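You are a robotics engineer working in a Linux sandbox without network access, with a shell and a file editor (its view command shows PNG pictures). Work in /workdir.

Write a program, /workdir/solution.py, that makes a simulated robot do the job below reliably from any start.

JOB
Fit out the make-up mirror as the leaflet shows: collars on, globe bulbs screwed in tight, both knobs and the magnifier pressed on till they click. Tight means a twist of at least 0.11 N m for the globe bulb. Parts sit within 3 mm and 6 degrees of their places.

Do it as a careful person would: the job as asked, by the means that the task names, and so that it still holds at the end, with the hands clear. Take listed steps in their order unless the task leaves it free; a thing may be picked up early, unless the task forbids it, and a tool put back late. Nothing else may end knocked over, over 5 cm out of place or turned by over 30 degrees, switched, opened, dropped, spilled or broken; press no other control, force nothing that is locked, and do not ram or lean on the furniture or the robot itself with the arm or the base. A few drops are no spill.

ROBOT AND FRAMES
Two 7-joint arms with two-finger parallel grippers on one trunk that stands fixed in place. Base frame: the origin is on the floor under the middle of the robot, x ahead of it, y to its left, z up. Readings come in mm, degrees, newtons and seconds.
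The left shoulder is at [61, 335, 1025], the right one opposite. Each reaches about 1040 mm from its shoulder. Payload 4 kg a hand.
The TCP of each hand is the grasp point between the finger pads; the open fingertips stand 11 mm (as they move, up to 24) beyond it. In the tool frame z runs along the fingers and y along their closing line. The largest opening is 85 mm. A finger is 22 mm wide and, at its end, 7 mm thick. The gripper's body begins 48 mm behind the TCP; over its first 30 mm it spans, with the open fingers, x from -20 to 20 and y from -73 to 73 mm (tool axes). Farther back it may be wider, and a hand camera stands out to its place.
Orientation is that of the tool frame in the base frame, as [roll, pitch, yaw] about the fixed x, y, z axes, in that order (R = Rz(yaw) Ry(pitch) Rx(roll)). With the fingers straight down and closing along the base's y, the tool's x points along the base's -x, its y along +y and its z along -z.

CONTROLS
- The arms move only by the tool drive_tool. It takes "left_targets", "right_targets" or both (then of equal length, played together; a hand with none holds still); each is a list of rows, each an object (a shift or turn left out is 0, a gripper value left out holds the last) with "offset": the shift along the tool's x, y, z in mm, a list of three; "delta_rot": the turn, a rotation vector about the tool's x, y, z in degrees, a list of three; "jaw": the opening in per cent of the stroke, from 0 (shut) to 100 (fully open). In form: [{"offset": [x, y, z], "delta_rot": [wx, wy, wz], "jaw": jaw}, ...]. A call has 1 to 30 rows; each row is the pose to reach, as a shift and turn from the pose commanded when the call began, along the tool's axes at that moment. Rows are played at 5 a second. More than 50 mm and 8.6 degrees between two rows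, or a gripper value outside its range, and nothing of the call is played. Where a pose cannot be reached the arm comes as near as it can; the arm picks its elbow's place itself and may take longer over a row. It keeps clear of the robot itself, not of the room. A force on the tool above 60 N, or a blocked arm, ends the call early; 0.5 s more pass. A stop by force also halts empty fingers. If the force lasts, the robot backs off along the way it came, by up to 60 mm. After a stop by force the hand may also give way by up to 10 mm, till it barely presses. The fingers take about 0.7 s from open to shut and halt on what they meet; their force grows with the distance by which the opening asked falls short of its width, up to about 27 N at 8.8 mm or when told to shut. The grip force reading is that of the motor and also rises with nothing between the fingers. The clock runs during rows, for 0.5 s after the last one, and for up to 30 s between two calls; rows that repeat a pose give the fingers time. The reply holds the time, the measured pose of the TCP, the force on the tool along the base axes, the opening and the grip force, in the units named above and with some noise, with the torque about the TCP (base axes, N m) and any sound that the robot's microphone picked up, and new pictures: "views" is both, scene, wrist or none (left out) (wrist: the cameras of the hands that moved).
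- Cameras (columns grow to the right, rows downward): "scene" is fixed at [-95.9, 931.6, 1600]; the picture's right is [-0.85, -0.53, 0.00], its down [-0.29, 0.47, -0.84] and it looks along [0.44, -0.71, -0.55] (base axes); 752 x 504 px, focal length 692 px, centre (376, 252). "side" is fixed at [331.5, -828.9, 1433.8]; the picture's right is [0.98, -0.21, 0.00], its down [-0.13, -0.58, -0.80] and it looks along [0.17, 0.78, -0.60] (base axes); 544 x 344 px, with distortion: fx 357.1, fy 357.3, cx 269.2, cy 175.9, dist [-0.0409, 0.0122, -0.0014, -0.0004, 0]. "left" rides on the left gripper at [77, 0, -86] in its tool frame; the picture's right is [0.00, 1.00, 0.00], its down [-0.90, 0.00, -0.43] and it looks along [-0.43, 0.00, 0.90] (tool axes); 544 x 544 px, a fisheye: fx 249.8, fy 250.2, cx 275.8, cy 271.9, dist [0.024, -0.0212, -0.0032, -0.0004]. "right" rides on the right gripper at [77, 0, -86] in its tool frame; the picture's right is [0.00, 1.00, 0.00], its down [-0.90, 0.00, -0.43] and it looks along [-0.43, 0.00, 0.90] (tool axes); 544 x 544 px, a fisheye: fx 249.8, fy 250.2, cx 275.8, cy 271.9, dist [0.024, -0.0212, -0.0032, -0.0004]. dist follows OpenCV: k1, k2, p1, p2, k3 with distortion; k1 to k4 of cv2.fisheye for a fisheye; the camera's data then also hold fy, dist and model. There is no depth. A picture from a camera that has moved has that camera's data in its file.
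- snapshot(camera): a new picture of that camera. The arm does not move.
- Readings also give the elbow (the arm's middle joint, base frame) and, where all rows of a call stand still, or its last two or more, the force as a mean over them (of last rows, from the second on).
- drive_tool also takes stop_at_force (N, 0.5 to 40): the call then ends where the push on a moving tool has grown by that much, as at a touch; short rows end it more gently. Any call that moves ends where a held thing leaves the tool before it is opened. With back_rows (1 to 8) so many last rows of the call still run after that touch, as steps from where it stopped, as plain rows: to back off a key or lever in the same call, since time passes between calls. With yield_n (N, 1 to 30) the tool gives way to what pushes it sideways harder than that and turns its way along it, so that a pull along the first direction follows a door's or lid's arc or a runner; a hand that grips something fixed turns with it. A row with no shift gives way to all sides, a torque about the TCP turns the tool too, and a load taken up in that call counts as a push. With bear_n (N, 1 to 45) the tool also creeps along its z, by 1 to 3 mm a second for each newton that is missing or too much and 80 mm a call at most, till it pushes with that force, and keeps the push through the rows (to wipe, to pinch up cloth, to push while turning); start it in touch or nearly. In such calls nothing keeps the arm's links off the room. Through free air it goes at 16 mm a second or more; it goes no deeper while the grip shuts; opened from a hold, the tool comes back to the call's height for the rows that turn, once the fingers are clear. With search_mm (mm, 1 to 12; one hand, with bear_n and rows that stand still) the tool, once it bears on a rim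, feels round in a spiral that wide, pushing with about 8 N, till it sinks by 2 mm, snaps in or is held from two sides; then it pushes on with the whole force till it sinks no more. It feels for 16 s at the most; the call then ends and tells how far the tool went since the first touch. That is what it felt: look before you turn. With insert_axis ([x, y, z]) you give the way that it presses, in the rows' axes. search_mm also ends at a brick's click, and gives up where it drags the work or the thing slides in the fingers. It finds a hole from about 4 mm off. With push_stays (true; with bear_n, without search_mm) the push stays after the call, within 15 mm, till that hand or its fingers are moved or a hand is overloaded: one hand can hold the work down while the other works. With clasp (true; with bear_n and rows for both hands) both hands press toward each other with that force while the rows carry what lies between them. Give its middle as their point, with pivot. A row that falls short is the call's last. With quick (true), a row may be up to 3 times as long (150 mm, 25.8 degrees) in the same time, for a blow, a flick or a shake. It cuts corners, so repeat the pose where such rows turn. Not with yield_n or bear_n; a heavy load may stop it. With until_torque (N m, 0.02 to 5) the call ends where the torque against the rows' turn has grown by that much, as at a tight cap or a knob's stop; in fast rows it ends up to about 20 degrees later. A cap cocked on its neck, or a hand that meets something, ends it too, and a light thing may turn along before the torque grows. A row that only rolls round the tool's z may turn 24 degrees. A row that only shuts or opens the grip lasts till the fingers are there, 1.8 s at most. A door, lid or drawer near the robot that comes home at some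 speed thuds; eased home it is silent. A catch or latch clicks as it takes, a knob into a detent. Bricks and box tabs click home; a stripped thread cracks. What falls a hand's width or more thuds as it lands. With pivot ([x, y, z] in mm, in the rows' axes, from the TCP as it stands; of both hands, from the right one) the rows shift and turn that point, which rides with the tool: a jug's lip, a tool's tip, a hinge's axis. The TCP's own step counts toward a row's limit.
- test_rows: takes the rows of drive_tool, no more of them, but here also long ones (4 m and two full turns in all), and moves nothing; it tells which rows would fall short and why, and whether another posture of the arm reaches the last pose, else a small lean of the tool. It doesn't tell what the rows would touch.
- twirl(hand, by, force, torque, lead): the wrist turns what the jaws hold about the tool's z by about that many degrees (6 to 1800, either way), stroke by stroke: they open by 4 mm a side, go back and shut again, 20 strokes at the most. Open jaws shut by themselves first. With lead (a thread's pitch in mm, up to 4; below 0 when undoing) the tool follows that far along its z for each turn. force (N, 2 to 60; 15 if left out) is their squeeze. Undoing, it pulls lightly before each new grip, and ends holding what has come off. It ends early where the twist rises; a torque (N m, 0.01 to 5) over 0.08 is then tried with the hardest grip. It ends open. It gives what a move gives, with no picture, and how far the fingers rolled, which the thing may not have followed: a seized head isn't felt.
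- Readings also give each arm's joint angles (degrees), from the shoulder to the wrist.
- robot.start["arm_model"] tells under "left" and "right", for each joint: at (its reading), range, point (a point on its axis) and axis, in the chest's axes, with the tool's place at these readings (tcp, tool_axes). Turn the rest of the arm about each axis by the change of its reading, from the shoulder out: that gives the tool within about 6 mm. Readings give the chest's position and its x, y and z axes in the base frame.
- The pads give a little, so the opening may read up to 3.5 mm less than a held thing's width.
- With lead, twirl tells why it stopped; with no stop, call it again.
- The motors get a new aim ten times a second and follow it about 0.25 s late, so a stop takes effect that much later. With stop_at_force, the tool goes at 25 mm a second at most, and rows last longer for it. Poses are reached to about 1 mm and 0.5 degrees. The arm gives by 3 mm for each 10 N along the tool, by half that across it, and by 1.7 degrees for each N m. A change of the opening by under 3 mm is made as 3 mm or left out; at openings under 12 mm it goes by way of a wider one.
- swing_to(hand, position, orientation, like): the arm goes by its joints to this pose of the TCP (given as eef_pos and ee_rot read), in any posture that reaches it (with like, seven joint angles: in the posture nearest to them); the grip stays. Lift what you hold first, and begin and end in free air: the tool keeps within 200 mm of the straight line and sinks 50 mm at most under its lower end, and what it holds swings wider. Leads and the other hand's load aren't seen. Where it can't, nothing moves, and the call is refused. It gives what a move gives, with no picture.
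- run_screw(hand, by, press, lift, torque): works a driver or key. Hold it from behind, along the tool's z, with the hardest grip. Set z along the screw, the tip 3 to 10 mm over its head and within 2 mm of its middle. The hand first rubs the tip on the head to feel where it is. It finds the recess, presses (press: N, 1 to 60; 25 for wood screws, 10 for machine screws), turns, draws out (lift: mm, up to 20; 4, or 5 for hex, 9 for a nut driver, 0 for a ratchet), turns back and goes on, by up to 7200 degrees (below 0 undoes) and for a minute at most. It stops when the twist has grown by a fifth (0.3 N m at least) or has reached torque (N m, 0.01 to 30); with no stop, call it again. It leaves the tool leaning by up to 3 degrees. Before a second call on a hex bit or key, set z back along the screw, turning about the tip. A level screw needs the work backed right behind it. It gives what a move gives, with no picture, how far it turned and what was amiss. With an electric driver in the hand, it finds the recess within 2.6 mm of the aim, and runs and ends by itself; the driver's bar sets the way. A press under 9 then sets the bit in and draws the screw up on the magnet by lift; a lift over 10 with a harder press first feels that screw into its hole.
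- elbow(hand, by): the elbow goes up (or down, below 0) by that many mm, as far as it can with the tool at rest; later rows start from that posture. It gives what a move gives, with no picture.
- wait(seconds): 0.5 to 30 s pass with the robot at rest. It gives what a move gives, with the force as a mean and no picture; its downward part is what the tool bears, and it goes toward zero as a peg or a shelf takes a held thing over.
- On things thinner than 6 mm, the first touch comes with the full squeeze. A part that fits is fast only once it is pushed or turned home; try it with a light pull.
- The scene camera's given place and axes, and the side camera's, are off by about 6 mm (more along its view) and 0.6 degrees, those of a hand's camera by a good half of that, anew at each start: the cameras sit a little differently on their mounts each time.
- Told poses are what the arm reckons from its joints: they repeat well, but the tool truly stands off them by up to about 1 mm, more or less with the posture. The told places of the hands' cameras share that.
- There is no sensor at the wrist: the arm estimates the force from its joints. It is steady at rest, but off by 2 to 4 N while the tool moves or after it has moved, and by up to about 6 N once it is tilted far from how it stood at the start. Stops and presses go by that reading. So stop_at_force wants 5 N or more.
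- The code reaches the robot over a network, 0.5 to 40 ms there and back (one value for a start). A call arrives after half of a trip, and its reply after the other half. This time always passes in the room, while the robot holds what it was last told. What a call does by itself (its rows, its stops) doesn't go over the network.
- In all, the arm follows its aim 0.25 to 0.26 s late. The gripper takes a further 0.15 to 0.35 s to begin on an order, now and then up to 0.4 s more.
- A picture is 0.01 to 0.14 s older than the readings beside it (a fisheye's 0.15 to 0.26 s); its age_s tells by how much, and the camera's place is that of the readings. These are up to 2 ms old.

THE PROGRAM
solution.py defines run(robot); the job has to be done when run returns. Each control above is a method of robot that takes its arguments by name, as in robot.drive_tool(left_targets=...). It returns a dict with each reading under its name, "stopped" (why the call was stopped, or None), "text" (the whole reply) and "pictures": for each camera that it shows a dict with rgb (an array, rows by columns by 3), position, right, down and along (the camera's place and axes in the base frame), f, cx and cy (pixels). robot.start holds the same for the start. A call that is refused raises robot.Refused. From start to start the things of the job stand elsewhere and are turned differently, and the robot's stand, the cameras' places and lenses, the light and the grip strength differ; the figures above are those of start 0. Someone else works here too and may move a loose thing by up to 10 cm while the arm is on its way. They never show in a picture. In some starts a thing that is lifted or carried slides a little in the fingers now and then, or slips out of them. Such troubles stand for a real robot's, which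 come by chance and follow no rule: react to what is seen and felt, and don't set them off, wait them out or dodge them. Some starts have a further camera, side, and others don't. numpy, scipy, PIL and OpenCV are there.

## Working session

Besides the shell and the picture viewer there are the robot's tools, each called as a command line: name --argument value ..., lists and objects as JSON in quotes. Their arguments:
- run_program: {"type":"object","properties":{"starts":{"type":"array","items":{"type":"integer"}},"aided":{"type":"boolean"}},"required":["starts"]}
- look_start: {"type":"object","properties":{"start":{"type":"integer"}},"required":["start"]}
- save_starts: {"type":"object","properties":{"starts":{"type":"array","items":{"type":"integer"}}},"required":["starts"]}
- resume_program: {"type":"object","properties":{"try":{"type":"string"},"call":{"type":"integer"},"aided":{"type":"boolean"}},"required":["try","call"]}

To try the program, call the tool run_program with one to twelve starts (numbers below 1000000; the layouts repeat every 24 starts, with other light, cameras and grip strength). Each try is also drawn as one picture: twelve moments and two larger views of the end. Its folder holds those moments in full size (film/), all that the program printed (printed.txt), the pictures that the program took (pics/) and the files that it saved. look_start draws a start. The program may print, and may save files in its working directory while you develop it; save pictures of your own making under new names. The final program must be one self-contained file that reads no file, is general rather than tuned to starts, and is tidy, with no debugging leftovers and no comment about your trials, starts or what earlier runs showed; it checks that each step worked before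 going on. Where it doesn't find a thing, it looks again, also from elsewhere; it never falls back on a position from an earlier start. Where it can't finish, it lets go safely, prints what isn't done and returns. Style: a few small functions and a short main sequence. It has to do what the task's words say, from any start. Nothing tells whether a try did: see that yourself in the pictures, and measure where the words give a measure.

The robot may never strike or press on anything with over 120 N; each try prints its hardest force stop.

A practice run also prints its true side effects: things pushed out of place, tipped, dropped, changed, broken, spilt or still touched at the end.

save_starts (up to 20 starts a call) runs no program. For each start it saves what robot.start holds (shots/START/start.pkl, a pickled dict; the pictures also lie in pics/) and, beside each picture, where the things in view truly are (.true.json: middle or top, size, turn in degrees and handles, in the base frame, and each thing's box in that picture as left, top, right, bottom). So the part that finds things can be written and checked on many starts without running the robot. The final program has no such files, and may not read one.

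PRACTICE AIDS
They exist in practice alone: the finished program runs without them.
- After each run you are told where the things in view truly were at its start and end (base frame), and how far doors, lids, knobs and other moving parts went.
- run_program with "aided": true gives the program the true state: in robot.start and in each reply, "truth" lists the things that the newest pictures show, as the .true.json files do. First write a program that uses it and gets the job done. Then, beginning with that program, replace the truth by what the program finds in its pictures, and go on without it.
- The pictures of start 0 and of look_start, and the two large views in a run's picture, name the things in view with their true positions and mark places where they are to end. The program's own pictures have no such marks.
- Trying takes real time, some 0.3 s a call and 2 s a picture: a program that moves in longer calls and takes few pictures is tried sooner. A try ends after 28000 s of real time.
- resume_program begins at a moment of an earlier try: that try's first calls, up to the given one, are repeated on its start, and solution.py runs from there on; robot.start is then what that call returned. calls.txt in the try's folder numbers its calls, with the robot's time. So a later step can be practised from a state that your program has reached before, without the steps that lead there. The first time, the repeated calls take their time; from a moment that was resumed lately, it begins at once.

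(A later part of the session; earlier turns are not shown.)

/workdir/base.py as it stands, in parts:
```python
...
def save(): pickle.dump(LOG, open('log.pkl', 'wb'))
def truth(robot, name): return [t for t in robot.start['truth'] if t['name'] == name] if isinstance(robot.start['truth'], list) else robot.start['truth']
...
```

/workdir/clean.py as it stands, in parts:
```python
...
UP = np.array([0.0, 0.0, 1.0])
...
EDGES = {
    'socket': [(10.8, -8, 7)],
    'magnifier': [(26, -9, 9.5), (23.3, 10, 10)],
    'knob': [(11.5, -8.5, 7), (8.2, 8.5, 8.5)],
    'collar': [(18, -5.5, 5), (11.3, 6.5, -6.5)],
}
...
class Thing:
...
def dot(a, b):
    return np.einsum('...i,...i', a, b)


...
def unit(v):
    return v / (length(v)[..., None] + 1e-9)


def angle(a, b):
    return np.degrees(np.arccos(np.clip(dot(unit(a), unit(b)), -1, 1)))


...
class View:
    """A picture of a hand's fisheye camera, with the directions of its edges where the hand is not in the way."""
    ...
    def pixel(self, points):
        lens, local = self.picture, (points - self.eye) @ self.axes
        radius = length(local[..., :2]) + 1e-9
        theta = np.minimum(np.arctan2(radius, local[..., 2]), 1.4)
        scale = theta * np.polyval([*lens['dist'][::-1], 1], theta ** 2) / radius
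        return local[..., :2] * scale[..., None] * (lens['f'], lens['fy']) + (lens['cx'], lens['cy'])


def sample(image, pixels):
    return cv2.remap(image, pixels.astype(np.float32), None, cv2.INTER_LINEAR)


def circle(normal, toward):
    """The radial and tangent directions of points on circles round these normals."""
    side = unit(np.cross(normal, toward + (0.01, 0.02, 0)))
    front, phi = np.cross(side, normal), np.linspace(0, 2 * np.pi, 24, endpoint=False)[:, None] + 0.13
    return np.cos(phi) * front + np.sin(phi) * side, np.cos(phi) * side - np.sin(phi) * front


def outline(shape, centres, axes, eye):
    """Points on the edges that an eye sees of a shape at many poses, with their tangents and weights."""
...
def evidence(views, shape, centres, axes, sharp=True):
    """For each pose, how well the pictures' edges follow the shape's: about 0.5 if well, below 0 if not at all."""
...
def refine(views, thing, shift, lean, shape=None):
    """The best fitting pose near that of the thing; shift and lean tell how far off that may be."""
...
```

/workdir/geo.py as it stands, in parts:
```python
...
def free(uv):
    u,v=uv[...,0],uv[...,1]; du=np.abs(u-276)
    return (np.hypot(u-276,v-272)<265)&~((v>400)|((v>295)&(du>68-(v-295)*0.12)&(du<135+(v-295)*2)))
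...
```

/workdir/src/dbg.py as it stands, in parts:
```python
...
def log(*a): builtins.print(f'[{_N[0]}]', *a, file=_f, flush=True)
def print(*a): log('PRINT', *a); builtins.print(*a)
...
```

resume_program --try "runs/013_start0" --call 75 --aided true

```text
start 0: the program ran to its end; ended at 120 s after 9 calls; force stops 0; side effects: none; picture: runs/014_start0/film.png
truly, at the start (base frame, mm): make-up mirror middle [625.0, 20.0, 827.0], turned -90.0 degrees; brass collar middle [515.0, 235.0, 811.0], turned -90.0 degrees; brass collar middle [515.0, 300.0, 811.0], turned -90.0 degrees; brass collar middle [580.0, 235.0, 811.0], turned -90.0 degrees; brass collar middle [580.0, 300.0, 811.0], turned -90.0 degrees; brass collar middle [638.0, 250.0, 811.0], turned -137.0 degrees; brass collar middle [651.0, 314.0, 811.0], turned 26.0 degrees; globe bulb middle [523.0, -219.0, 841.0], turned -90.0 degrees; globe bulb middle [585.0, -219.0, 841.0], turned -90.0 degrees; globe bulb middle [647.0, -219.0, 841.0], turned -90.0 degrees; globe bulb middle [606.0, -435.0, 817.0], turned 28.0 degrees; globe bulb middle [585.0, -281.0, 841.0], turned -90.0 degrees; globe bulb middle [510.0, -442.0, 817.0], turned 137.0 degrees; dimmer knob middle [526.0, 414.0, 814.0], turned -123.0 degrees; dimmer knob middle [655.0, 370.0, 814.0], turned -90.0 degrees; spot magnifier middle [582.0, 370.0, 815.0], turned -90.0 degrees
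truly, at the end (base frame, mm): make-up mirror middle [625.0, 20.0, 827.0], turned -90.0 degrees; brass collar middle [515.0, 235.0, 811.0], turned -90.0 degrees; brass collar middle [515.0, 300.0, 811.0], turned -90.0 degrees; brass collar middle [580.0, 235.0, 811.0], turned -90.0 degrees; brass collar middle [580.0, 300.0, 811.0], turned -90.0 degrees; brass collar middle [638.0, 250.0, 811.0], turned -137.0 degrees; brass collar middle [651.0, 314.0, 811.0], turned 26.0 degrees; globe bulb middle [523.0, -219.0, 841.0], turned -90.0 degrees; globe bulb middle [585.0, -219.0, 841.0], turned -90.0 degrees; globe bulb middle [647.0, -219.0, 841.0], turned -90.0 degrees; globe bulb middle [606.0, -435.0, 817.0], turned 28.0 degrees; globe bulb middle [585.0, -281.0, 841.0], turned -90.0 degrees; globe bulb middle [510.0, -442.0, 817.0], turned 137.0 degrees; dimmer knob middle [526.0, 414.0, 814.0], turned -123.0 degrees; dimmer knob middle [655.0, 370.0, 814.0], turned -90.0 degrees; spot magnifier middle [528.0, 19.0, 845.0], turned -100.0 degrees
```

```bash
cd /workdir && d=$(ls -d runs/* | tail -1); cat $d/out.txt | cut -c1-300
```

```text
[1]    . drive l 15 {'bear_n': 28} t 108.8 [526.7, 19.6, 862.2] w 52.1 F [-11.5   7.3  28.5] Mz 0.02 q [38 38  6 90 -5 43  0]
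[2]    . drive l 2  t 109.7 [526.8, 19.6, 862.2] w 52.1 F [-11.3   7.   28.3] Mz 0.04 q [38 38  6 90 -5 43  0]
[3]    . drive l 15 {'bear_n': 35} t 113.2 [526.9, 19.4, 862.2] w 52.1 F [-13.2   8.5  34.6] Mz 0.06 q [38 38  6 90 -5 43  0]
[4]    . drive l 1  t 114.7 [528.4, 19.2, 861.2] w 64.8 F [-3.2  1.3  0.6] Mz 0.08 q [38 38  6 89 -4 43  0]
[5]    . drive l 3  t 116.5 [527.3, 18.6, 853.1] w 62.0 F [-4.5  1.2 12.9] Mz 0.25 q [38 39  6 90 -5 42  0]
[6]    . drive l 3  t 118.1 [527.3, 19.7, 852.4] w 64.5 F [-1.2  0.2  3.3] Mz 0.22 q [37 38  6 90 -5 42  0]
[7]    . drive l 3  t 119.2 [526.9, 19.2, 856.0] w 64.8 F [-0.2 -0.3  0.8] Mz -0.05 q [37 38  6 90 -4 42  0]
[8]    . drive l 1  t 119.9 [526.9, 19.2, 856.1] w 64.8 F [-0.2 -0.4  0.8] Mz -0.04 q [37 38  6 90 -4 42  0]
[9] [{'name': 'spot magnifier', 'centre': [528.0, 19.0, 845.0], 'size': [52.0, 52.0, 20.0], 'yaw': -100.0, 'tilt': 0, 'foot_top_z': [835.0, 855.0]}]
[9] real 8 cpu 1
```

```bash
cd /workdir && cat > rp.py <<'E'
import pickle,glob,sys,time
from clean import *
import clean
from PIL import Image
np.set_printoptions(precision=1,suppress=True,linewidth=200)
def load(run):
    L=pickle.load(open(glob.glob(f'runs/{run}*')[0]+'/log.pkl','rb')); return L
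def V(l): return View(dict(l['pic'],rgb=cv2.imdecode(l['png'],1)),l['mount'],l['p'],l['R'],l['width'])
def draw(v,fits,centre=None,h=55,S=220,mask=False):
    u=v.pixel(fits[0][1] if centre is None else np.array(centre,float)).round().astype(int) if h<272 else np.array([272,272]); k=S/(2*h)
    rgb=v.rgb*(0.6+0.4*v.free[...,None]) if mask else v.rgb
    im=cv2.resize(np.ascontiguousarray(np.pad(rgb,((h,h),(h,h),(0,0)))[u[1]:u[1]+2*h,u[0]:u[0]+2*h]).astype(np.uint8),(S,S),interpolation=cv2.INTER_CUBIC)
    for sh,c,a in fits:
        P,_,w=outline(sh,c[None],a[None],v.eye); w=np.broadcast_to(w,P.shape[:2])
        for q in ((v.pixel(P[0][w[0]>0])-u+h+.5)*k-.5): cv2.circle(im,tuple(int(x) for x in (q*16).round()),16,(255,0,0),-1,cv2.LINE_AA,4)
    return im
def sheet(tiles,cols,out='v/a.png'):
    tiles=tiles+[tiles[0]*0]*(-len(tiles)%cols)
    Image.fromarray(np.vstack([np.hstack(tiles[i:i+cols]) for i in range(0,len(tiles),cols)])).save(out)
if __name__=='__main__':
    L=load(sys.argv[1]); h=int(sys.argv[2]); idx=list(map(int,sys.argv[3:])); t=[]
    for i in idx:
        l=L[i]; t.append(draw(V(l),l['fits'],h=h if l['fits'] else 272,S=400 if len(idx)>4 else 600,mask=True))
    sheet(t,min(4,len(t)) if len(idx)>4 else min(2,len(t)))
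E
cat > t6.py <<'E'
from rp import *
L=load('013'); tiles=[]
for i in (7,16,26):
    vs=[V(L[i]),V(L[i+1])]
    for t in L[i]['truth']:
        if 'collar' in t['name']:
            g=Thing('collar',np.array(t['centre'])+[0,0,.5],UP)
            rs=[refine(vs,g,(2,2,4),12) for k in range(3)]
            if rs[0].score>.3:
                print(i,g.centre,round(evidence(vs,'collar',g.centre[None],UP[None])[0],2),[(r.centre-g.centre,round(angle(r.axis,UP)),round(r.score,2)) for r in rs])
                tiles+=[draw(v,[('collar',g.centre,UP)],h=32,S=200) for v in vs]
sheet(tiles[:32],8)
E
python t6.py
```

```text
7 [515.  235.  811.5] 0.42 [(array([ 1.4, -0. ,  1.4]), 7, np.float64(0.51)), (array([ 1.4, -0. ,  1.5]), 7, np.float64(0.51)), (array([ 1.4, -0. ,  1.4]), 7, np.float64(0.51))]
7 [515.  300.  811.5] 0.47 [(array([-0. , -0.1, -1.2]), 3, np.float64(0.52)), (array([-0.1, -0.1, -1.1]), 4, np.float64(0.51)), (array([-0.3, -0.1, -0.7]), 7, np.float64(0.52))]
7 [580.  235.  811.5] 0.42 [(array([ 0.6, -0.6, -0.1]), 1, np.float64(0.49)), (array([ 0.7, -0.6, -0.2]), 1, np.float64(0.49)), (array([ 0.6, -0.6, -0.1]), 1, np.float64(0.49))]
7 [580.  300.  811.5] 0.48 [(array([ 0.3, -0. , -0.1]), 2, np.float64(0.51)), (array([ 0.6, -0. , -0.6]), 1, np.float64(0.51)), (array([ 0.5, -0. , -0.4]), 1, np.float64(0.5))]
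7 [638.  250.  811.5] 0.41 [(array([0.5, 0.1, 0.3]), 1, np.float64(0.48)), (array([0.3, 0.2, 0.6]), 1, np.float64(0.48)), (array([0.4, 0.2, 0.5]), 1, np.float64(0.48))]
7 [651.  314.  811.5] 0.45 [(array([0.5, 0.2, 0. ]), 1, np.float64(0.48)), (array([0.4, 0.2, 0.1]), 1, np.float64(0.48)), (array([0.4, 0.2, 0.1]), 1, np.float64(0.48))]
16 [515.  235.  811.5] 0.27 [(array([ 0.9, -0.4,  1.8]), 2, np.float64(0.45)), (array([ 0.9, -0.4,  1.8]), 2, np.float64(0.45)), (array([ 0.9, -0.4,  1.8]), 2, np.float64(0.45))]
16 [515.  300.  811.5] 0.38 [(array([ 0.5, -0.5,  1.5]), 1, np.float64(0.47)), (array([ 0.6, -0.6,  1.5]), 1, np.float64(0.47)), (array([ 0.9, -0.5,  1.9]), 1, np.float64(0.48))]
16 [580.  235.  811.5] 0.32 [(array([ 0.7, -0.2,  1.7]), 1, np.float64(0.45)), (array([ 0.7, -0.4,  1.6]), 0, np.float64(0.45)), (array([ 0.7, -0.4,  1.5]), 0, np.float64(0.45))]
16 [580.  300.  811.5] 0.48 [(array([ 0.1, -0.5,  0.6]), 5, np.float64(0.58)), (array([ 0.1, -0.5,  0.4]), 5, np.float64(0.59)), (array([ 0.1, -0.5,  0.6]), 5, np.float64(0.59))]
16 [638.  250.  811.5] 0.37 [(array([ 1.9, -2.7, -2.3]), 12, np.float64(0.46)), (array([0.3, 0.1, 1.8]), 2, np.float64(0.48)), (array([0.2, 0. , 1.8]), 2, np.float64(0.48))]
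16 [651.  314.  811.5] 0.37 [(array([ 1.8, -0.2,  0.5]), 10, np.float64(0.45)), (array([ 1.7, -0. ,  1.1]), 9, np.float64(0.45)), (array([ 1.7, -0.1,  1. ]), 9, np.float64(0.45))]
26 [515.  235.  811.5] 0.31 [(array([ 0.3, -1.3,  1.7]), 2, np.float64(0.45)), (array([ 0.3, -1.3,  1.7]), 2, np.float64(0.45)), (array([ 0.3, -1.3,  1.6]), 2, np.float64(0.45))]
26 [515.  300.  811.5] 0.32 [(array([-1. , -1.8,  1.8]), 12, np.float64(0.43)), (array([ 0.6, -1.5,  1.5]), 4, np.float64(0.43)), (array([ 0.6, -1.5,  1.3]), 4, np.float64(0.43))]
26 [580.  235.  811.5] 0.31 [(array([0.4, 0.1, 4.1]), 8, np.float64(0.49)), (array([0.3, 0.1, 4.2]), 8, np.float64(0.48)), (array([0.4, 0. , 4.1]), 8, np.float64(0.48))]
26 [580.  300.  811.5] 0.4 [(array([ 0. , -1.6,  2.1]), 3, np.float64(0.54)), (array([-0. , -1.5,  1.9]), 4, np.float64(0.54)), (array([ 0.1, -1.6,  2. ]), 3, np.float64(0.53))]
26 [638.  250.  811.5] 0.34 [(array([-0.3, -1. ,  1.7]), 3, np.float64(0.43)), (array([-0.5, -0.9,  2.3]), 4, np.float64(0.43)), (array([-0.6, -0.9,  2.3]), 4, np.float64(0.43))]
26 [651.  314.  811.5] 0.4 [(array([-0.2, -0.8,  0.9]), 4, np.float64(0.44)), (array([-0.3, -0.8,  1.1]), 2, np.float64(0.43)), (array([-0.3, -0.9,  1.2]), 2, np.float64(0.43))]
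```

View /workdir/v/a.png

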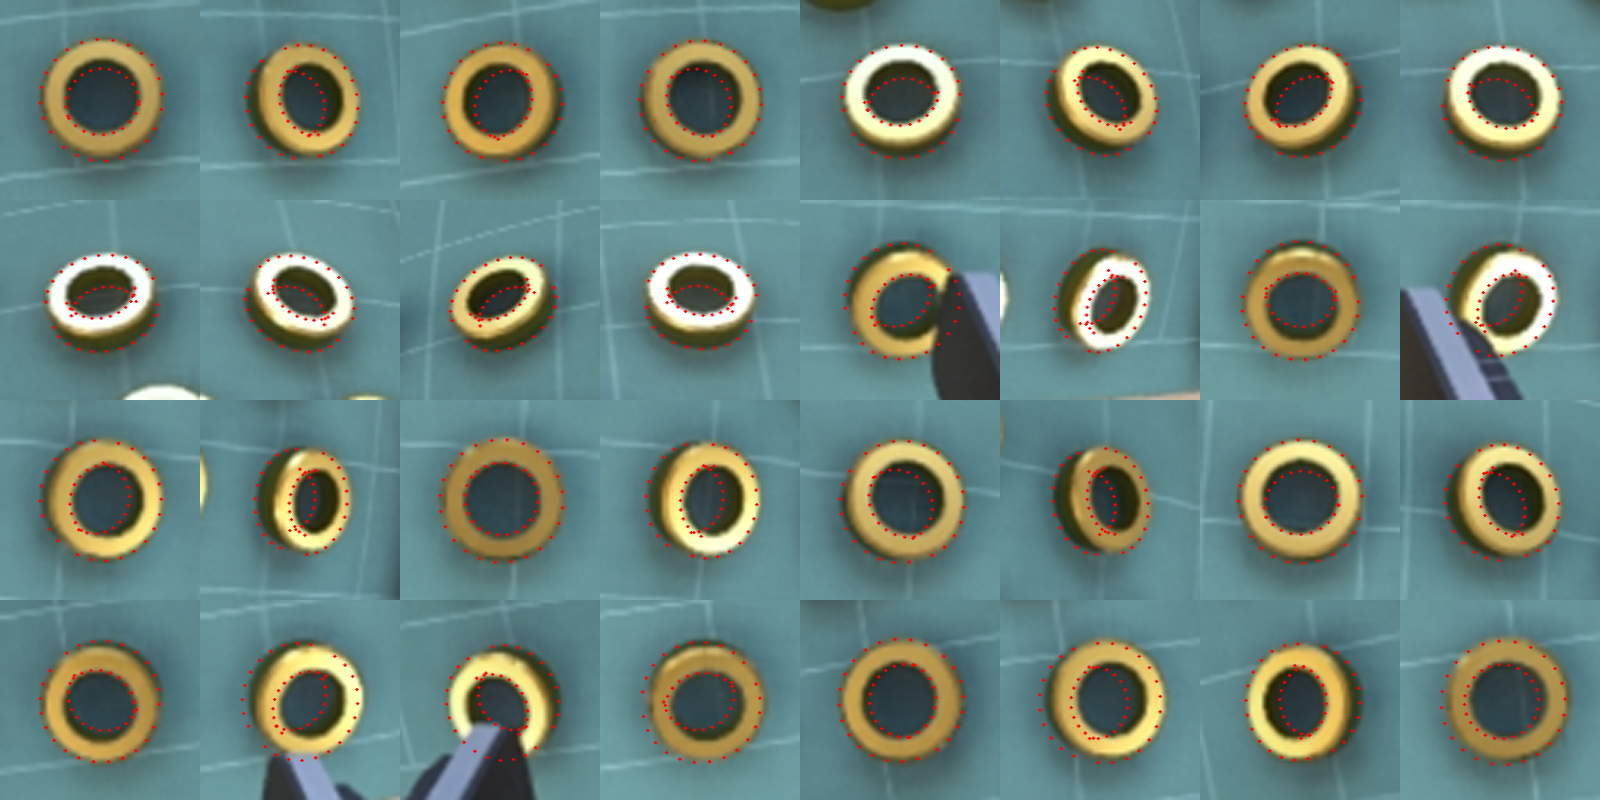

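```bash
cd /workdir && cat > t7.py <<'E'
from rp import *
cal=pickle.load(open('cal.pkl','rb'))
KN={'brass collar':('collar',811.5),'dimmer knob':('knob',813.5),'spot magnifier':('magnifier',815)}
clean.EDGES['collar']=[(17.4,5.5,5.5),(11.3,6.5,6.5)]
acc={k:[] for k in ('collar','knob','magnifier')}
RS={'collar':np.arange(9,21,.25),'knob':np.arange(6,14,.25),'magnifier':np.arange(20,29,.25)}; HS=np.arange(-12,14,.5)
for r in sorted(glob.glob('runs/01[01]_*')):
    L=pickle.load(open(r+'/log.pkl','rb')); T=pickle.load(open(r+'/truth.pkl','rb'))
    vs=[View(l,cal[r,'left'][3:],l['p'],l['R'],l['width']) for l in L if l['side']=='left' and l['tag'] in('close','survey')]
    for t in T:
        if t['name'] in KN and t['tilt']==0 and t['foot_top_z'][0]==805:
            kind,z=KN[t['name']]; c=np.r_[t['centre'][:2],z]
            use=[v for v in vs if angle(v.eye-c,UP)<45 and sample(v.free,v.pixel(c[None,None]))[0,0]>.9]
            if len(use)<3: continue
            c=refine(use,Thing(kind,c,UP),(.7,.7,0),0).centre
            for v in use:
                if angle(v.eye-c,UP)<18: continue
                rad,tan=circle(UP,v.eye-c)
                P=c+RS[kind][:,None,None,None]*rad+HS[None,:,None,None]*UP; P=P.reshape(-1,24,3)
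                px=v.pixel(P); tx,ty=np.moveaxis(unit(v.pixel(P+tan)-px),-1,0); a,b,f=np.moveaxis(sample(v.sharp,px),-1,0)
                e=(a*(ty*ty-tx*tx)-2*b*tx*ty).reshape(len(RS[kind]),len(HS),24); near=dot(rad,v.eye-c)>0
                acc[kind].append([e[...,near].mean(-1),e[...,~near].mean(-1)])
from scipy.ndimage import maximum_filter
for k,a in acc.items():
    m=np.mean(a,0); print(k,len(a))
    for n,x in zip(('near','far','both'),(m[0],m[1],m.mean(0))):
        pk=np.argwhere((x==maximum_filter(x,5))&(x>.2)); print('  ',n,[(float(RS[k][i]),float(HS[j]),round(float(x[i,j]),2)) for i,j in pk])
E
python t7.py
```

```text
collar 428
   near [(11.0, 7.0, 0.8), (17.0, 3.5, 0.74), (17.75, -6.5, 0.68), (20.75, -12.0, 0.3)]
   far [(9.0, -1.0, 0.41), (11.0, 6.5, 0.77), (16.75, 7.0, 0.78)]
   both [(9.0, 2.0, 0.39), (11.0, 6.5, 0.78), (11.75, -5.5, 0.34), (13.75, 12.0, 0.44), (17.5, 5.0, 0.73), (18.5, -4.5, 0.48), (20.75, -10.0, 0.24)]
knob 101
   near [(8.25, 8.5, 0.82), (11.5, -8.5, 0.79)]
   far [(8.25, 9.0, 0.76), (13.0, 2.5, 0.42)]
   both [(8.25, 9.0, 0.79), (12.25, -6.5, 0.41)]
magnifier 58
   near [(22.75, 10.0, 0.54), (26.0, 9.5, 0.81), (26.25, -8.0, 0.64), (28.75, -12.0, 0.22)]
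   far [(22.75, 9.5, 0.53), (25.75, 10.0, 0.73)]
   both [(22.75, 10.0, 0.53), (24.0, 13.5, 0.5), (26.0, 9.5, 0.77), (27.75, -0.5, 0.43)]
```

```bash
cd /workdir && d=runs/013_start0; awk -F'[][]' '$2>=1385 && $2<=1462' $d/out.txt | cut -c1-200 | grep -v 'drive r 1 '
```

```text
[1385]    . drive l 3  t 1489.3 [717.6, 134.7, 943.4] w 52.4 F [-1.6  1.8 -0.9] Mz 0.13 q [ 21  48   1  53  10  67 -44]
[1386]    . drive l 1  t 1490.0 [717.6, 134.8, 943.3] w 52.4 F [-1.6  1.8 -0.9] Mz 0.14 q [ 21  48   1  53  10  67 -44]
[1387]   refine pick  pic [287] <bulb [720.5 136.9 886. ] tilt 0 az 0 s 0.37> moved [0.1 0.1 0. ] 0.0 truth-seen [ 0.5  1.1 -0. ] tilt 0
[1388]    . drive l 2 {'stop_at_force': 12} t 1492.5 [716.8, 135.9, 898.9] w 52.4 F [0.1 0.7 0.3] Mz 0.05 q [ 21  50   1  58  10  61 -45]
[1389]    . drive l 2  t 1493.5 [717.5, 135.2, 898.8] w 52.4 F [-0.3  1.   0. ] Mz -0.03 q [ 21  50   1  57  10  61 -45]
[1390]    . drive l 1  t 1495.1 [717.0, 136.4, 899.2] w 39.1 F [-2.   2.1  0.8] Mz -0.04 q [ 21  50   1  57  10  61 -44]
[1391]    . drive l 14 {'until_torque': 0.45} t 1499.2 [718.6, 140.8, 898.5] w 39.1 F [-6.   3.2  2.9] Mz 0.23 q [  0  54 -28  54  14  64  40]
[1392]    . drive l 1  t 1500.7 [718.6, 140.8, 898.5] w 52.4 F [-3.3 -0.6  1.2] Mz 0.17 q [  0  54 -28  54  14  64  40]
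[1393]    . drive l 12  t 1503.6 [717.4, 132.9, 897.0] w 52.4 F [-2.7 -0.2  0.8] Mz -0.15 q [ 22  50   2  57   9  61 -44]
[1394]    . drive l 2  t 1504.5 [717.5, 136.4, 899.2] w 52.4 F [-2.9 -1.4  0. ] Mz -0.03 q [ 22  50   2  57   9  61 -44]
[1395]    . drive l 1  t 1506.3 [716.9, 136.1, 899.4] w 39.1 F [-3.  -1.1  1.5] Mz -0.05 q [ 22  50   3  58   9  61 -44]
[1396]    . drive l 14 {'until_torque': 0.45} t 1510.4 [718.8, 140.7, 898.8] w 39.1 F [-3.6  2.8  3.4] Mz 0.0 q [  0  54 -28  55  13  64  41]
[1397]    . drive l 1  t 1512.0 [718.7, 140.7, 898.7] w 52.4 F [-2.1  1.4 -0.2] Mz -0.11 q [  0  54 -28  55  13  64  41]
[1398]    . drive l 12  t 1514.9 [717.7, 134.8, 895.7] w 52.4 F [-2.   1.2 -0.5] Mz 0.07 q [ 22  50   4  58   8  61 -44]
[1399]    . drive l 2  t 1515.8 [717.2, 135.4, 898.1] w 52.4 F [-2.5  0.9 -0.9] Mz -0.19 q [ 22  50   4  58   8  61 -43]
[1400]    . drive l 1  t 1516.9 [717.1, 136.1, 898.3] w 39.7 F [-3.4  1.8 -0.2] Mz -0.15 q [ 23  50   4  58   8  61 -43]
[1401]    . drive l 14 {'until_torque': 0.45} t 1522.2 [718.5, 140.6, 897.7] w 39.7 F [-3.7  3.8  3. ] Mz 0.26 q [  0  54 -26  55  12  63  41]
[1402]    . drive l 1  t 1524.2 [718.4, 140.5, 897.8] w 52.1 F [-2.9  0.2  1.3] Mz 0.13 q [  0  54 -26  55  12  63  41]
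[1403]    . drive l 12  t 1527.0 [717.2, 134.1, 895.4] w 52.1 F [-3.  -0.3 -0.8] Mz -0.16 q [ 23  50   5  58   7  61 -43]
[1404]    . drive l 2  t 1528.0 [717.5, 135.5, 897.6] w 52.1 F [-2.9 -0.5 -1.1] Mz -0.1 q [ 22  50   4  58   7  61 -43]
[1405]    . drive l 1  t 1529.1 [717.3, 136.0, 897.8] w 39.1 F [-3.6  0.3 -0.2] Mz -0.02 q [ 23  50   5  58   7  61 -43]
[1406]    . drive l 14 {'until_torque': 0.45} t 1532.4 [718.8, 140.4, 897.4] w 39.1 F [-3.5  0.2  3.1] Mz 0.37 q [  1  54 -25  54  11  64  41]
[1407]    . drive l 1  t 1533.5 [719.5, 139.5, 896.0] w 52.4 F [-2.6  0.2  0.6] Mz 0.19 q [  1  54 -25  54  11  64  41]
[1408]    . drive l 12  t 1536.4 [716.7, 135.2, 896.6] w 52.4 F [-2.7 -0.4  0.2] Mz -0.03 q [ 24  50   6  58   6  60 -43]
[1409]    . drive l 2  t 1537.3 [716.9, 135.3, 896.6] w 52.4 F [-2.3  0.1  0.5] Mz -0.04 q [ 24  50   6  58   6  60 -43]
[1410]    . drive l 1  t 1538.6 [717.5, 136.2, 897.4] w 39.1 F [-0.4  0.   2.2] Mz -0.12 q [ 23  50   6  58   6  61 -42]
[1411]    . drive l 14 {'until_torque': 0.45} t 1542.7 [718.8, 140.1, 896.8] w 39.1 F [-0.7  0.4  2.5] Mz 0.23 q [  1  54 -26  55  11  63  41]
[1412]    . drive l 1  t 1544.7 [718.8, 140.0, 896.7] w 52.4 F [-3.9 -0.4  0. ] Mz 0.22 q [  1  54 -26  55  11  63  41]
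[1413]    . drive l 12  t 1547.6 [716.5, 136.2, 893.6] w 52.4 F [-2.8 -0.2  0.9] Mz -0.07 q [ 23  50   5  59   6  60 -42]
[1414]    . drive l 2  t 1548.5 [716.8, 134.8, 895.7] w 52.4 F [-3.7 -1.1  2. ] Mz -0.08 q [ 23  50   5  58   7  61 -43]
[1415]    . drive l 1  t 1550.3 [716.5, 135.5, 896.1] w 39.7 F [-4.7  0.1  2.2] Mz -0.02 q [ 23  50   5  58   7  61 -43]
[1416]    . drive l 14 {'until_torque': 0.45} t 1553.6 [718.7, 140.8, 895.5] w 39.7 F [-7.6  3.9  3.8] Mz -0.04 q [  1  54 -25  55  10  63  42]
[1417]    . drive l 1  t 1555.1 [718.7, 140.8, 895.6] w 52.1 F [-2.   0.4  1.8] Mz -0.15 q [  1  54 -25  55  10  63  42]
[1418]    . drive l 12  t 1558.0 [718.1, 133.8, 895.0] w 52.1 F [-1.2  0.9  1. ] Mz -0.12 q [ 23  51   6  57   5  61 -42]
[1419]    . drive l 2  t 1559.0 [716.9, 135.3, 895.6] w 52.1 F [-1.2  0.8 -0.2] Mz -0.12 q [ 23  50   6  58   6  61 -42]
[1420]    . drive l 1  t 1560.6 [716.6, 135.6, 895.1] w 39.1 F [-1.5  0.7  0.3] Mz -0.08 q [ 23  50   6  58   6  60 -42]
[1421]    . drive l 14 {'until_torque': 0.45} t 1564.3 [718.5, 140.7, 894.6] w 39.1 F [-6.9  0.7  1.1] Mz 0.38 q [  2  54 -24  55  10  64  42]
[1422]    . drive l 1  t 1565.4 [719.2, 140.0, 894.3] w 52.4 F [-4.4  0.1  0.9] Mz 0.27 q [  2  54 -24  55  10  63  42]
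[1423]    . drive l 12  t 1568.3 [716.5, 134.7, 894.5] w 52.4 F [-4.1  0.3 -0.1] Mz 0.0 q [ 24  50   7  58   5  60 -42]
[1424]    . drive l 2  t 1569.3 [717.8, 136.3, 894.7] w 52.4 F [-3.9  0.4  0.5] Mz -0.04 q [ 24  50   7  58   5  60 -42]
[1425]    . drive l 1  t 1571.2 [717.9, 136.1, 894.8] w 39.1 F [-3.9  0.5  0.7] Mz -0.03 q [ 24  50   7  58   5  60 -42]
[1426]    . drive l 14 {'until_torque': 0.45} t 1574.5 [718.8, 139.8, 894.3] w 39.1 F [-0.7 -1.5  1.5] Mz 0.26 q [  2  54 -24  55   9  63  42]
[1427]    . drive l 1  t 1575.6 [718.2, 140.1, 894.3] w 52.4 F [-3.2 -0.7  2.4] Mz 0.28 q [  2  54 -24  55   9  63  42]
[1428]    . drive l 12  t 1578.5 [717.4, 135.6, 893.1] w 52.4 F [-2.2 -0.6  0.8] Mz 0.12 q [ 23  51   6  58   6  61 -42]
[1429]    . drive l 2  t 1579.4 [716.9, 135.4, 894.5] w 52.4 F [-1.7 -0.6  0.5] Mz -0.12 q [ 23  50   6  59   6  59 -43]
[1430]    . drive l 1  t 1580.7 [716.7, 135.7, 894.8] w 39.7 F [-1.8 -0.6  0.8] Mz -0.05 q [ 23  50   6  59   6  59 -43]
[1431]    . drive l 14 {'until_torque': 0.45} t 1584.8 [718.8, 140.0, 894.0] w 39.7 F [-7.4  0.1  2.9] Mz 0.4 q [  1  54 -24  54  10  64  42]
[1432]    . drive l 1  t 1585.9 [719.4, 139.4, 893.0] w 52.1 F [-3.6 -1.4  0.6] Mz 0.1 q [  1  54 -24  54  10  64  42]
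[1433]    . drive l 12  t 1588.8 [716.5, 135.2, 893.2] w 52.1 F [-2.4  0.2  0.5] Mz -0.2 q [ 24  50   7  58   5  60 -42]
[1434]    . drive l 2  t 1589.8 [717.3, 136.0, 893.6] w 52.1 F [-2.   0.7  0.9] Mz -0.05 q [ 23  50   7  59   5  60 -42]
[1435]    . drive l 1  t 1591.4 [717.3, 136.0, 893.9] w 39.1 F [-1.7  0.6  1.5] Mz -0.11 q [ 24  50   7  59   5  60 -42]
[1436]    . drive l 14 {'until_torque': 0.45} t 1596.3 [719.1, 140.0, 893.2] w 39.1 F [-3.4 -0.6  4.4] Mz 0.17 q [  2  54 -24  54   9  63  42]
[1437]    . drive l 1  t 1597.4 [719.0, 140.0, 892.1] w 52.4 F [-3.7  0.3  1.4] Mz 0.15 q [  2  54 -24  55   9  63  42]
[1438]    . drive l 12  t 1600.3 [716.7, 135.5, 892.8] w 52.4 F [-2.4 -1.1  0.2] Mz -0.15 q [ 24  50   8  58   4  60 -42]
[1439]    . drive l 2  t 1601.2 [717.6, 135.9, 892.8] w 52.4 F [-2.4 -1.8  0.2] Mz 0.02 q [ 24  50   8  58   4  60 -41]
[1440]    . drive l 1  t 1602.8 [717.6, 135.7, 893.1] w 39.1 F [-2.2 -1.6  0.4] Mz 0.05 q [ 24  50   8  58   4  60 -42]
[1441]    . drive l 14 {'until_torque': 0.45} t 1606.1 [718.9, 139.8, 892.6] w 39.1 F [-3.6  0.7  4.5] Mz 0.16 q [  1  54 -24  55  10  63  42]
[1442]    . drive l 1  t 1607.2 [718.2, 139.8, 891.6] w 52.4 F [-3.7  0.6  0.9] Mz 0.09 q [  1  54 -24  55  10  62  42]
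[1443]    . drive l 12  t 1610.1 [717.1, 135.2, 891.6] w 52.4 F [-2.6  0.   0.2] Mz 0.03 q [ 24  51   7  58   5  60 -42]
[1444]    . drive l 2  t 1611.0 [717.6, 136.7, 892.6] w 52.4 F [-3.  -0.7  0.4] Mz 0.09 q [ 24  51   7  58   5  60 -42]
[1445]    . drive l 1  t 1612.9 [717.4, 135.8, 893.2] w 39.7 F [-3.  -0.2 -0.3] Mz 0.08 q [ 23  50   6  58   5  60 -42]
[1446]    . drive l 14 {'until_torque': 0.45} t 1615.1 [717.4, 137.8, 892.7] w 38.8 F [-1.6 -0.3  0.6] Mz -0.05 q [13 48 -7 63  7 54 -4] !! stopped in row 7 (left hand): the torque grew by the amount 
[1447]    . drive l 1  t 1616.0 [717.1, 138.0, 892.3] w 52.1 F [-2.7  0.1  0.2] Mz 0.09 q [13 48 -7 64  7 54 -4]
[1448]    . drive l 6  t 1617.7 [717.1, 135.2, 891.9] w 52.1 F [-2.3 -0.1  0.5] Mz 0.13 q [ 24  51   7  58   5  60 -42]
[1449]    . drive l 2  t 1618.6 [717.0, 135.7, 892.3] w 52.1 F [-1.4  0.3  0.1] Mz -0.02 q [ 24  50   7  59   5  60 -42]
[1450]    . drive l 1  t 1620.4 [717.1, 135.7, 892.7] w 39.1 F [-1.3  0.3  0.1] Mz -0.03 q [ 24  50   7  59   5  60 -42]
[1451]    . drive l 14 {'until_torque': 0.45} t 1621.4 [717.6, 136.1, 892.6] w 39.1 F [-2.2 -1.2 -0.2] Mz -0.03 q [ 23  50   5  60   5  58 -37] !! stopped in row 3 (left hand): the torque grew by the 
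[1452]    . drive l 1  t 1622.5 [717.6, 136.2, 892.5] w 52.4 F [-2.4 -1.  -0.3] Mz -0.02 q [ 23  50   5  60   5  58 -37]
[1453]    . drive l 1  t 1623.2 [717.0, 136.5, 891.6] w 52.4 F [-2.   0.9 -0.9] Mz -0.14 q [ 24  51   7  58   5  60 -42]
[1454]    . drive l 2  t 1624.1 [716.8, 134.6, 892.5] w 52.4 F [-2.5  0.7 -0.9] Mz -0.1 q [ 24  50   7  59   5  59 -42]
[1455]    . drive l 1  t 1625.4 [716.7, 135.3, 892.6] w 38.4 F [-4.5  2.4 -0.5] Mz -0.19 q [ 24  50   7  59   5  60 -42]
[1456]    . drive l 14 {'until_torque': 0.45} t 1626.5 [717.4, 136.0, 892.7] w 38.8 F [-1.5  0.6  0.9] Mz -0.15 q [ 22  50   5  60   5  58 -35] !! stopped in row 3 (left hand): the torque grew by the 
[1457]    . drive l 1  t 1627.6 [717.4, 135.9, 892.6] w 52.4 F [-2.3  0.2  0.8] Mz -0.13 q [ 22  50   5  60   5  58 -36]
[1458]    . drive l 1  t 1628.3 [717.4, 136.0, 892.6] w 52.4 F [-2.3  0.1  0.9] Mz -0.14 q [ 22  50   5  60   5  58 -36]
[1459]    . drive l 3  t 1629.4 [716.6, 135.9, 937.3] w 52.1 F [-1.3  0.7 -0.8] Mz 0.03 q [ 22  48   5  55   5  65 -35]
[1459] > seated left <bulb [720.4 136.8 879. ] tilt 0 az 0 s 0.00>
[1460]    . drive l 1  t 1630.1 [716.7, 135.9, 937.4] w 52.4 F [-1.3  0.7 -0.8] Mz 0.01 q [ 22  48   5  55   5  65 -35]
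[1461]   refine seated  pic [288] <bulb [720.3 136.7 877.8] tilt 1 az 125 s 0.38> moved [-0.1 -0.1 -1.2] 0.6 truth-seen [0.7 0.4 1.2] tilt 0
[1461] < seated True
[1461] > put_on <bulb [645.4 137.  886. ] tilt 0 az 0 s 0.00>
[1461] > choose right <bulb [645.4 137.  886. ] tilt 0 az 0 s 0.00>
[1461] > scan right [ 584.7 -220.3  852.9]
[1462]    . drive l 3  t 1631.6 [668.9, 150.5, 1000.9] w 52.4 F [-2.2  0.2  0.6] Mz -0.04 q [ 23  38   5  62   5  67 -35]
```

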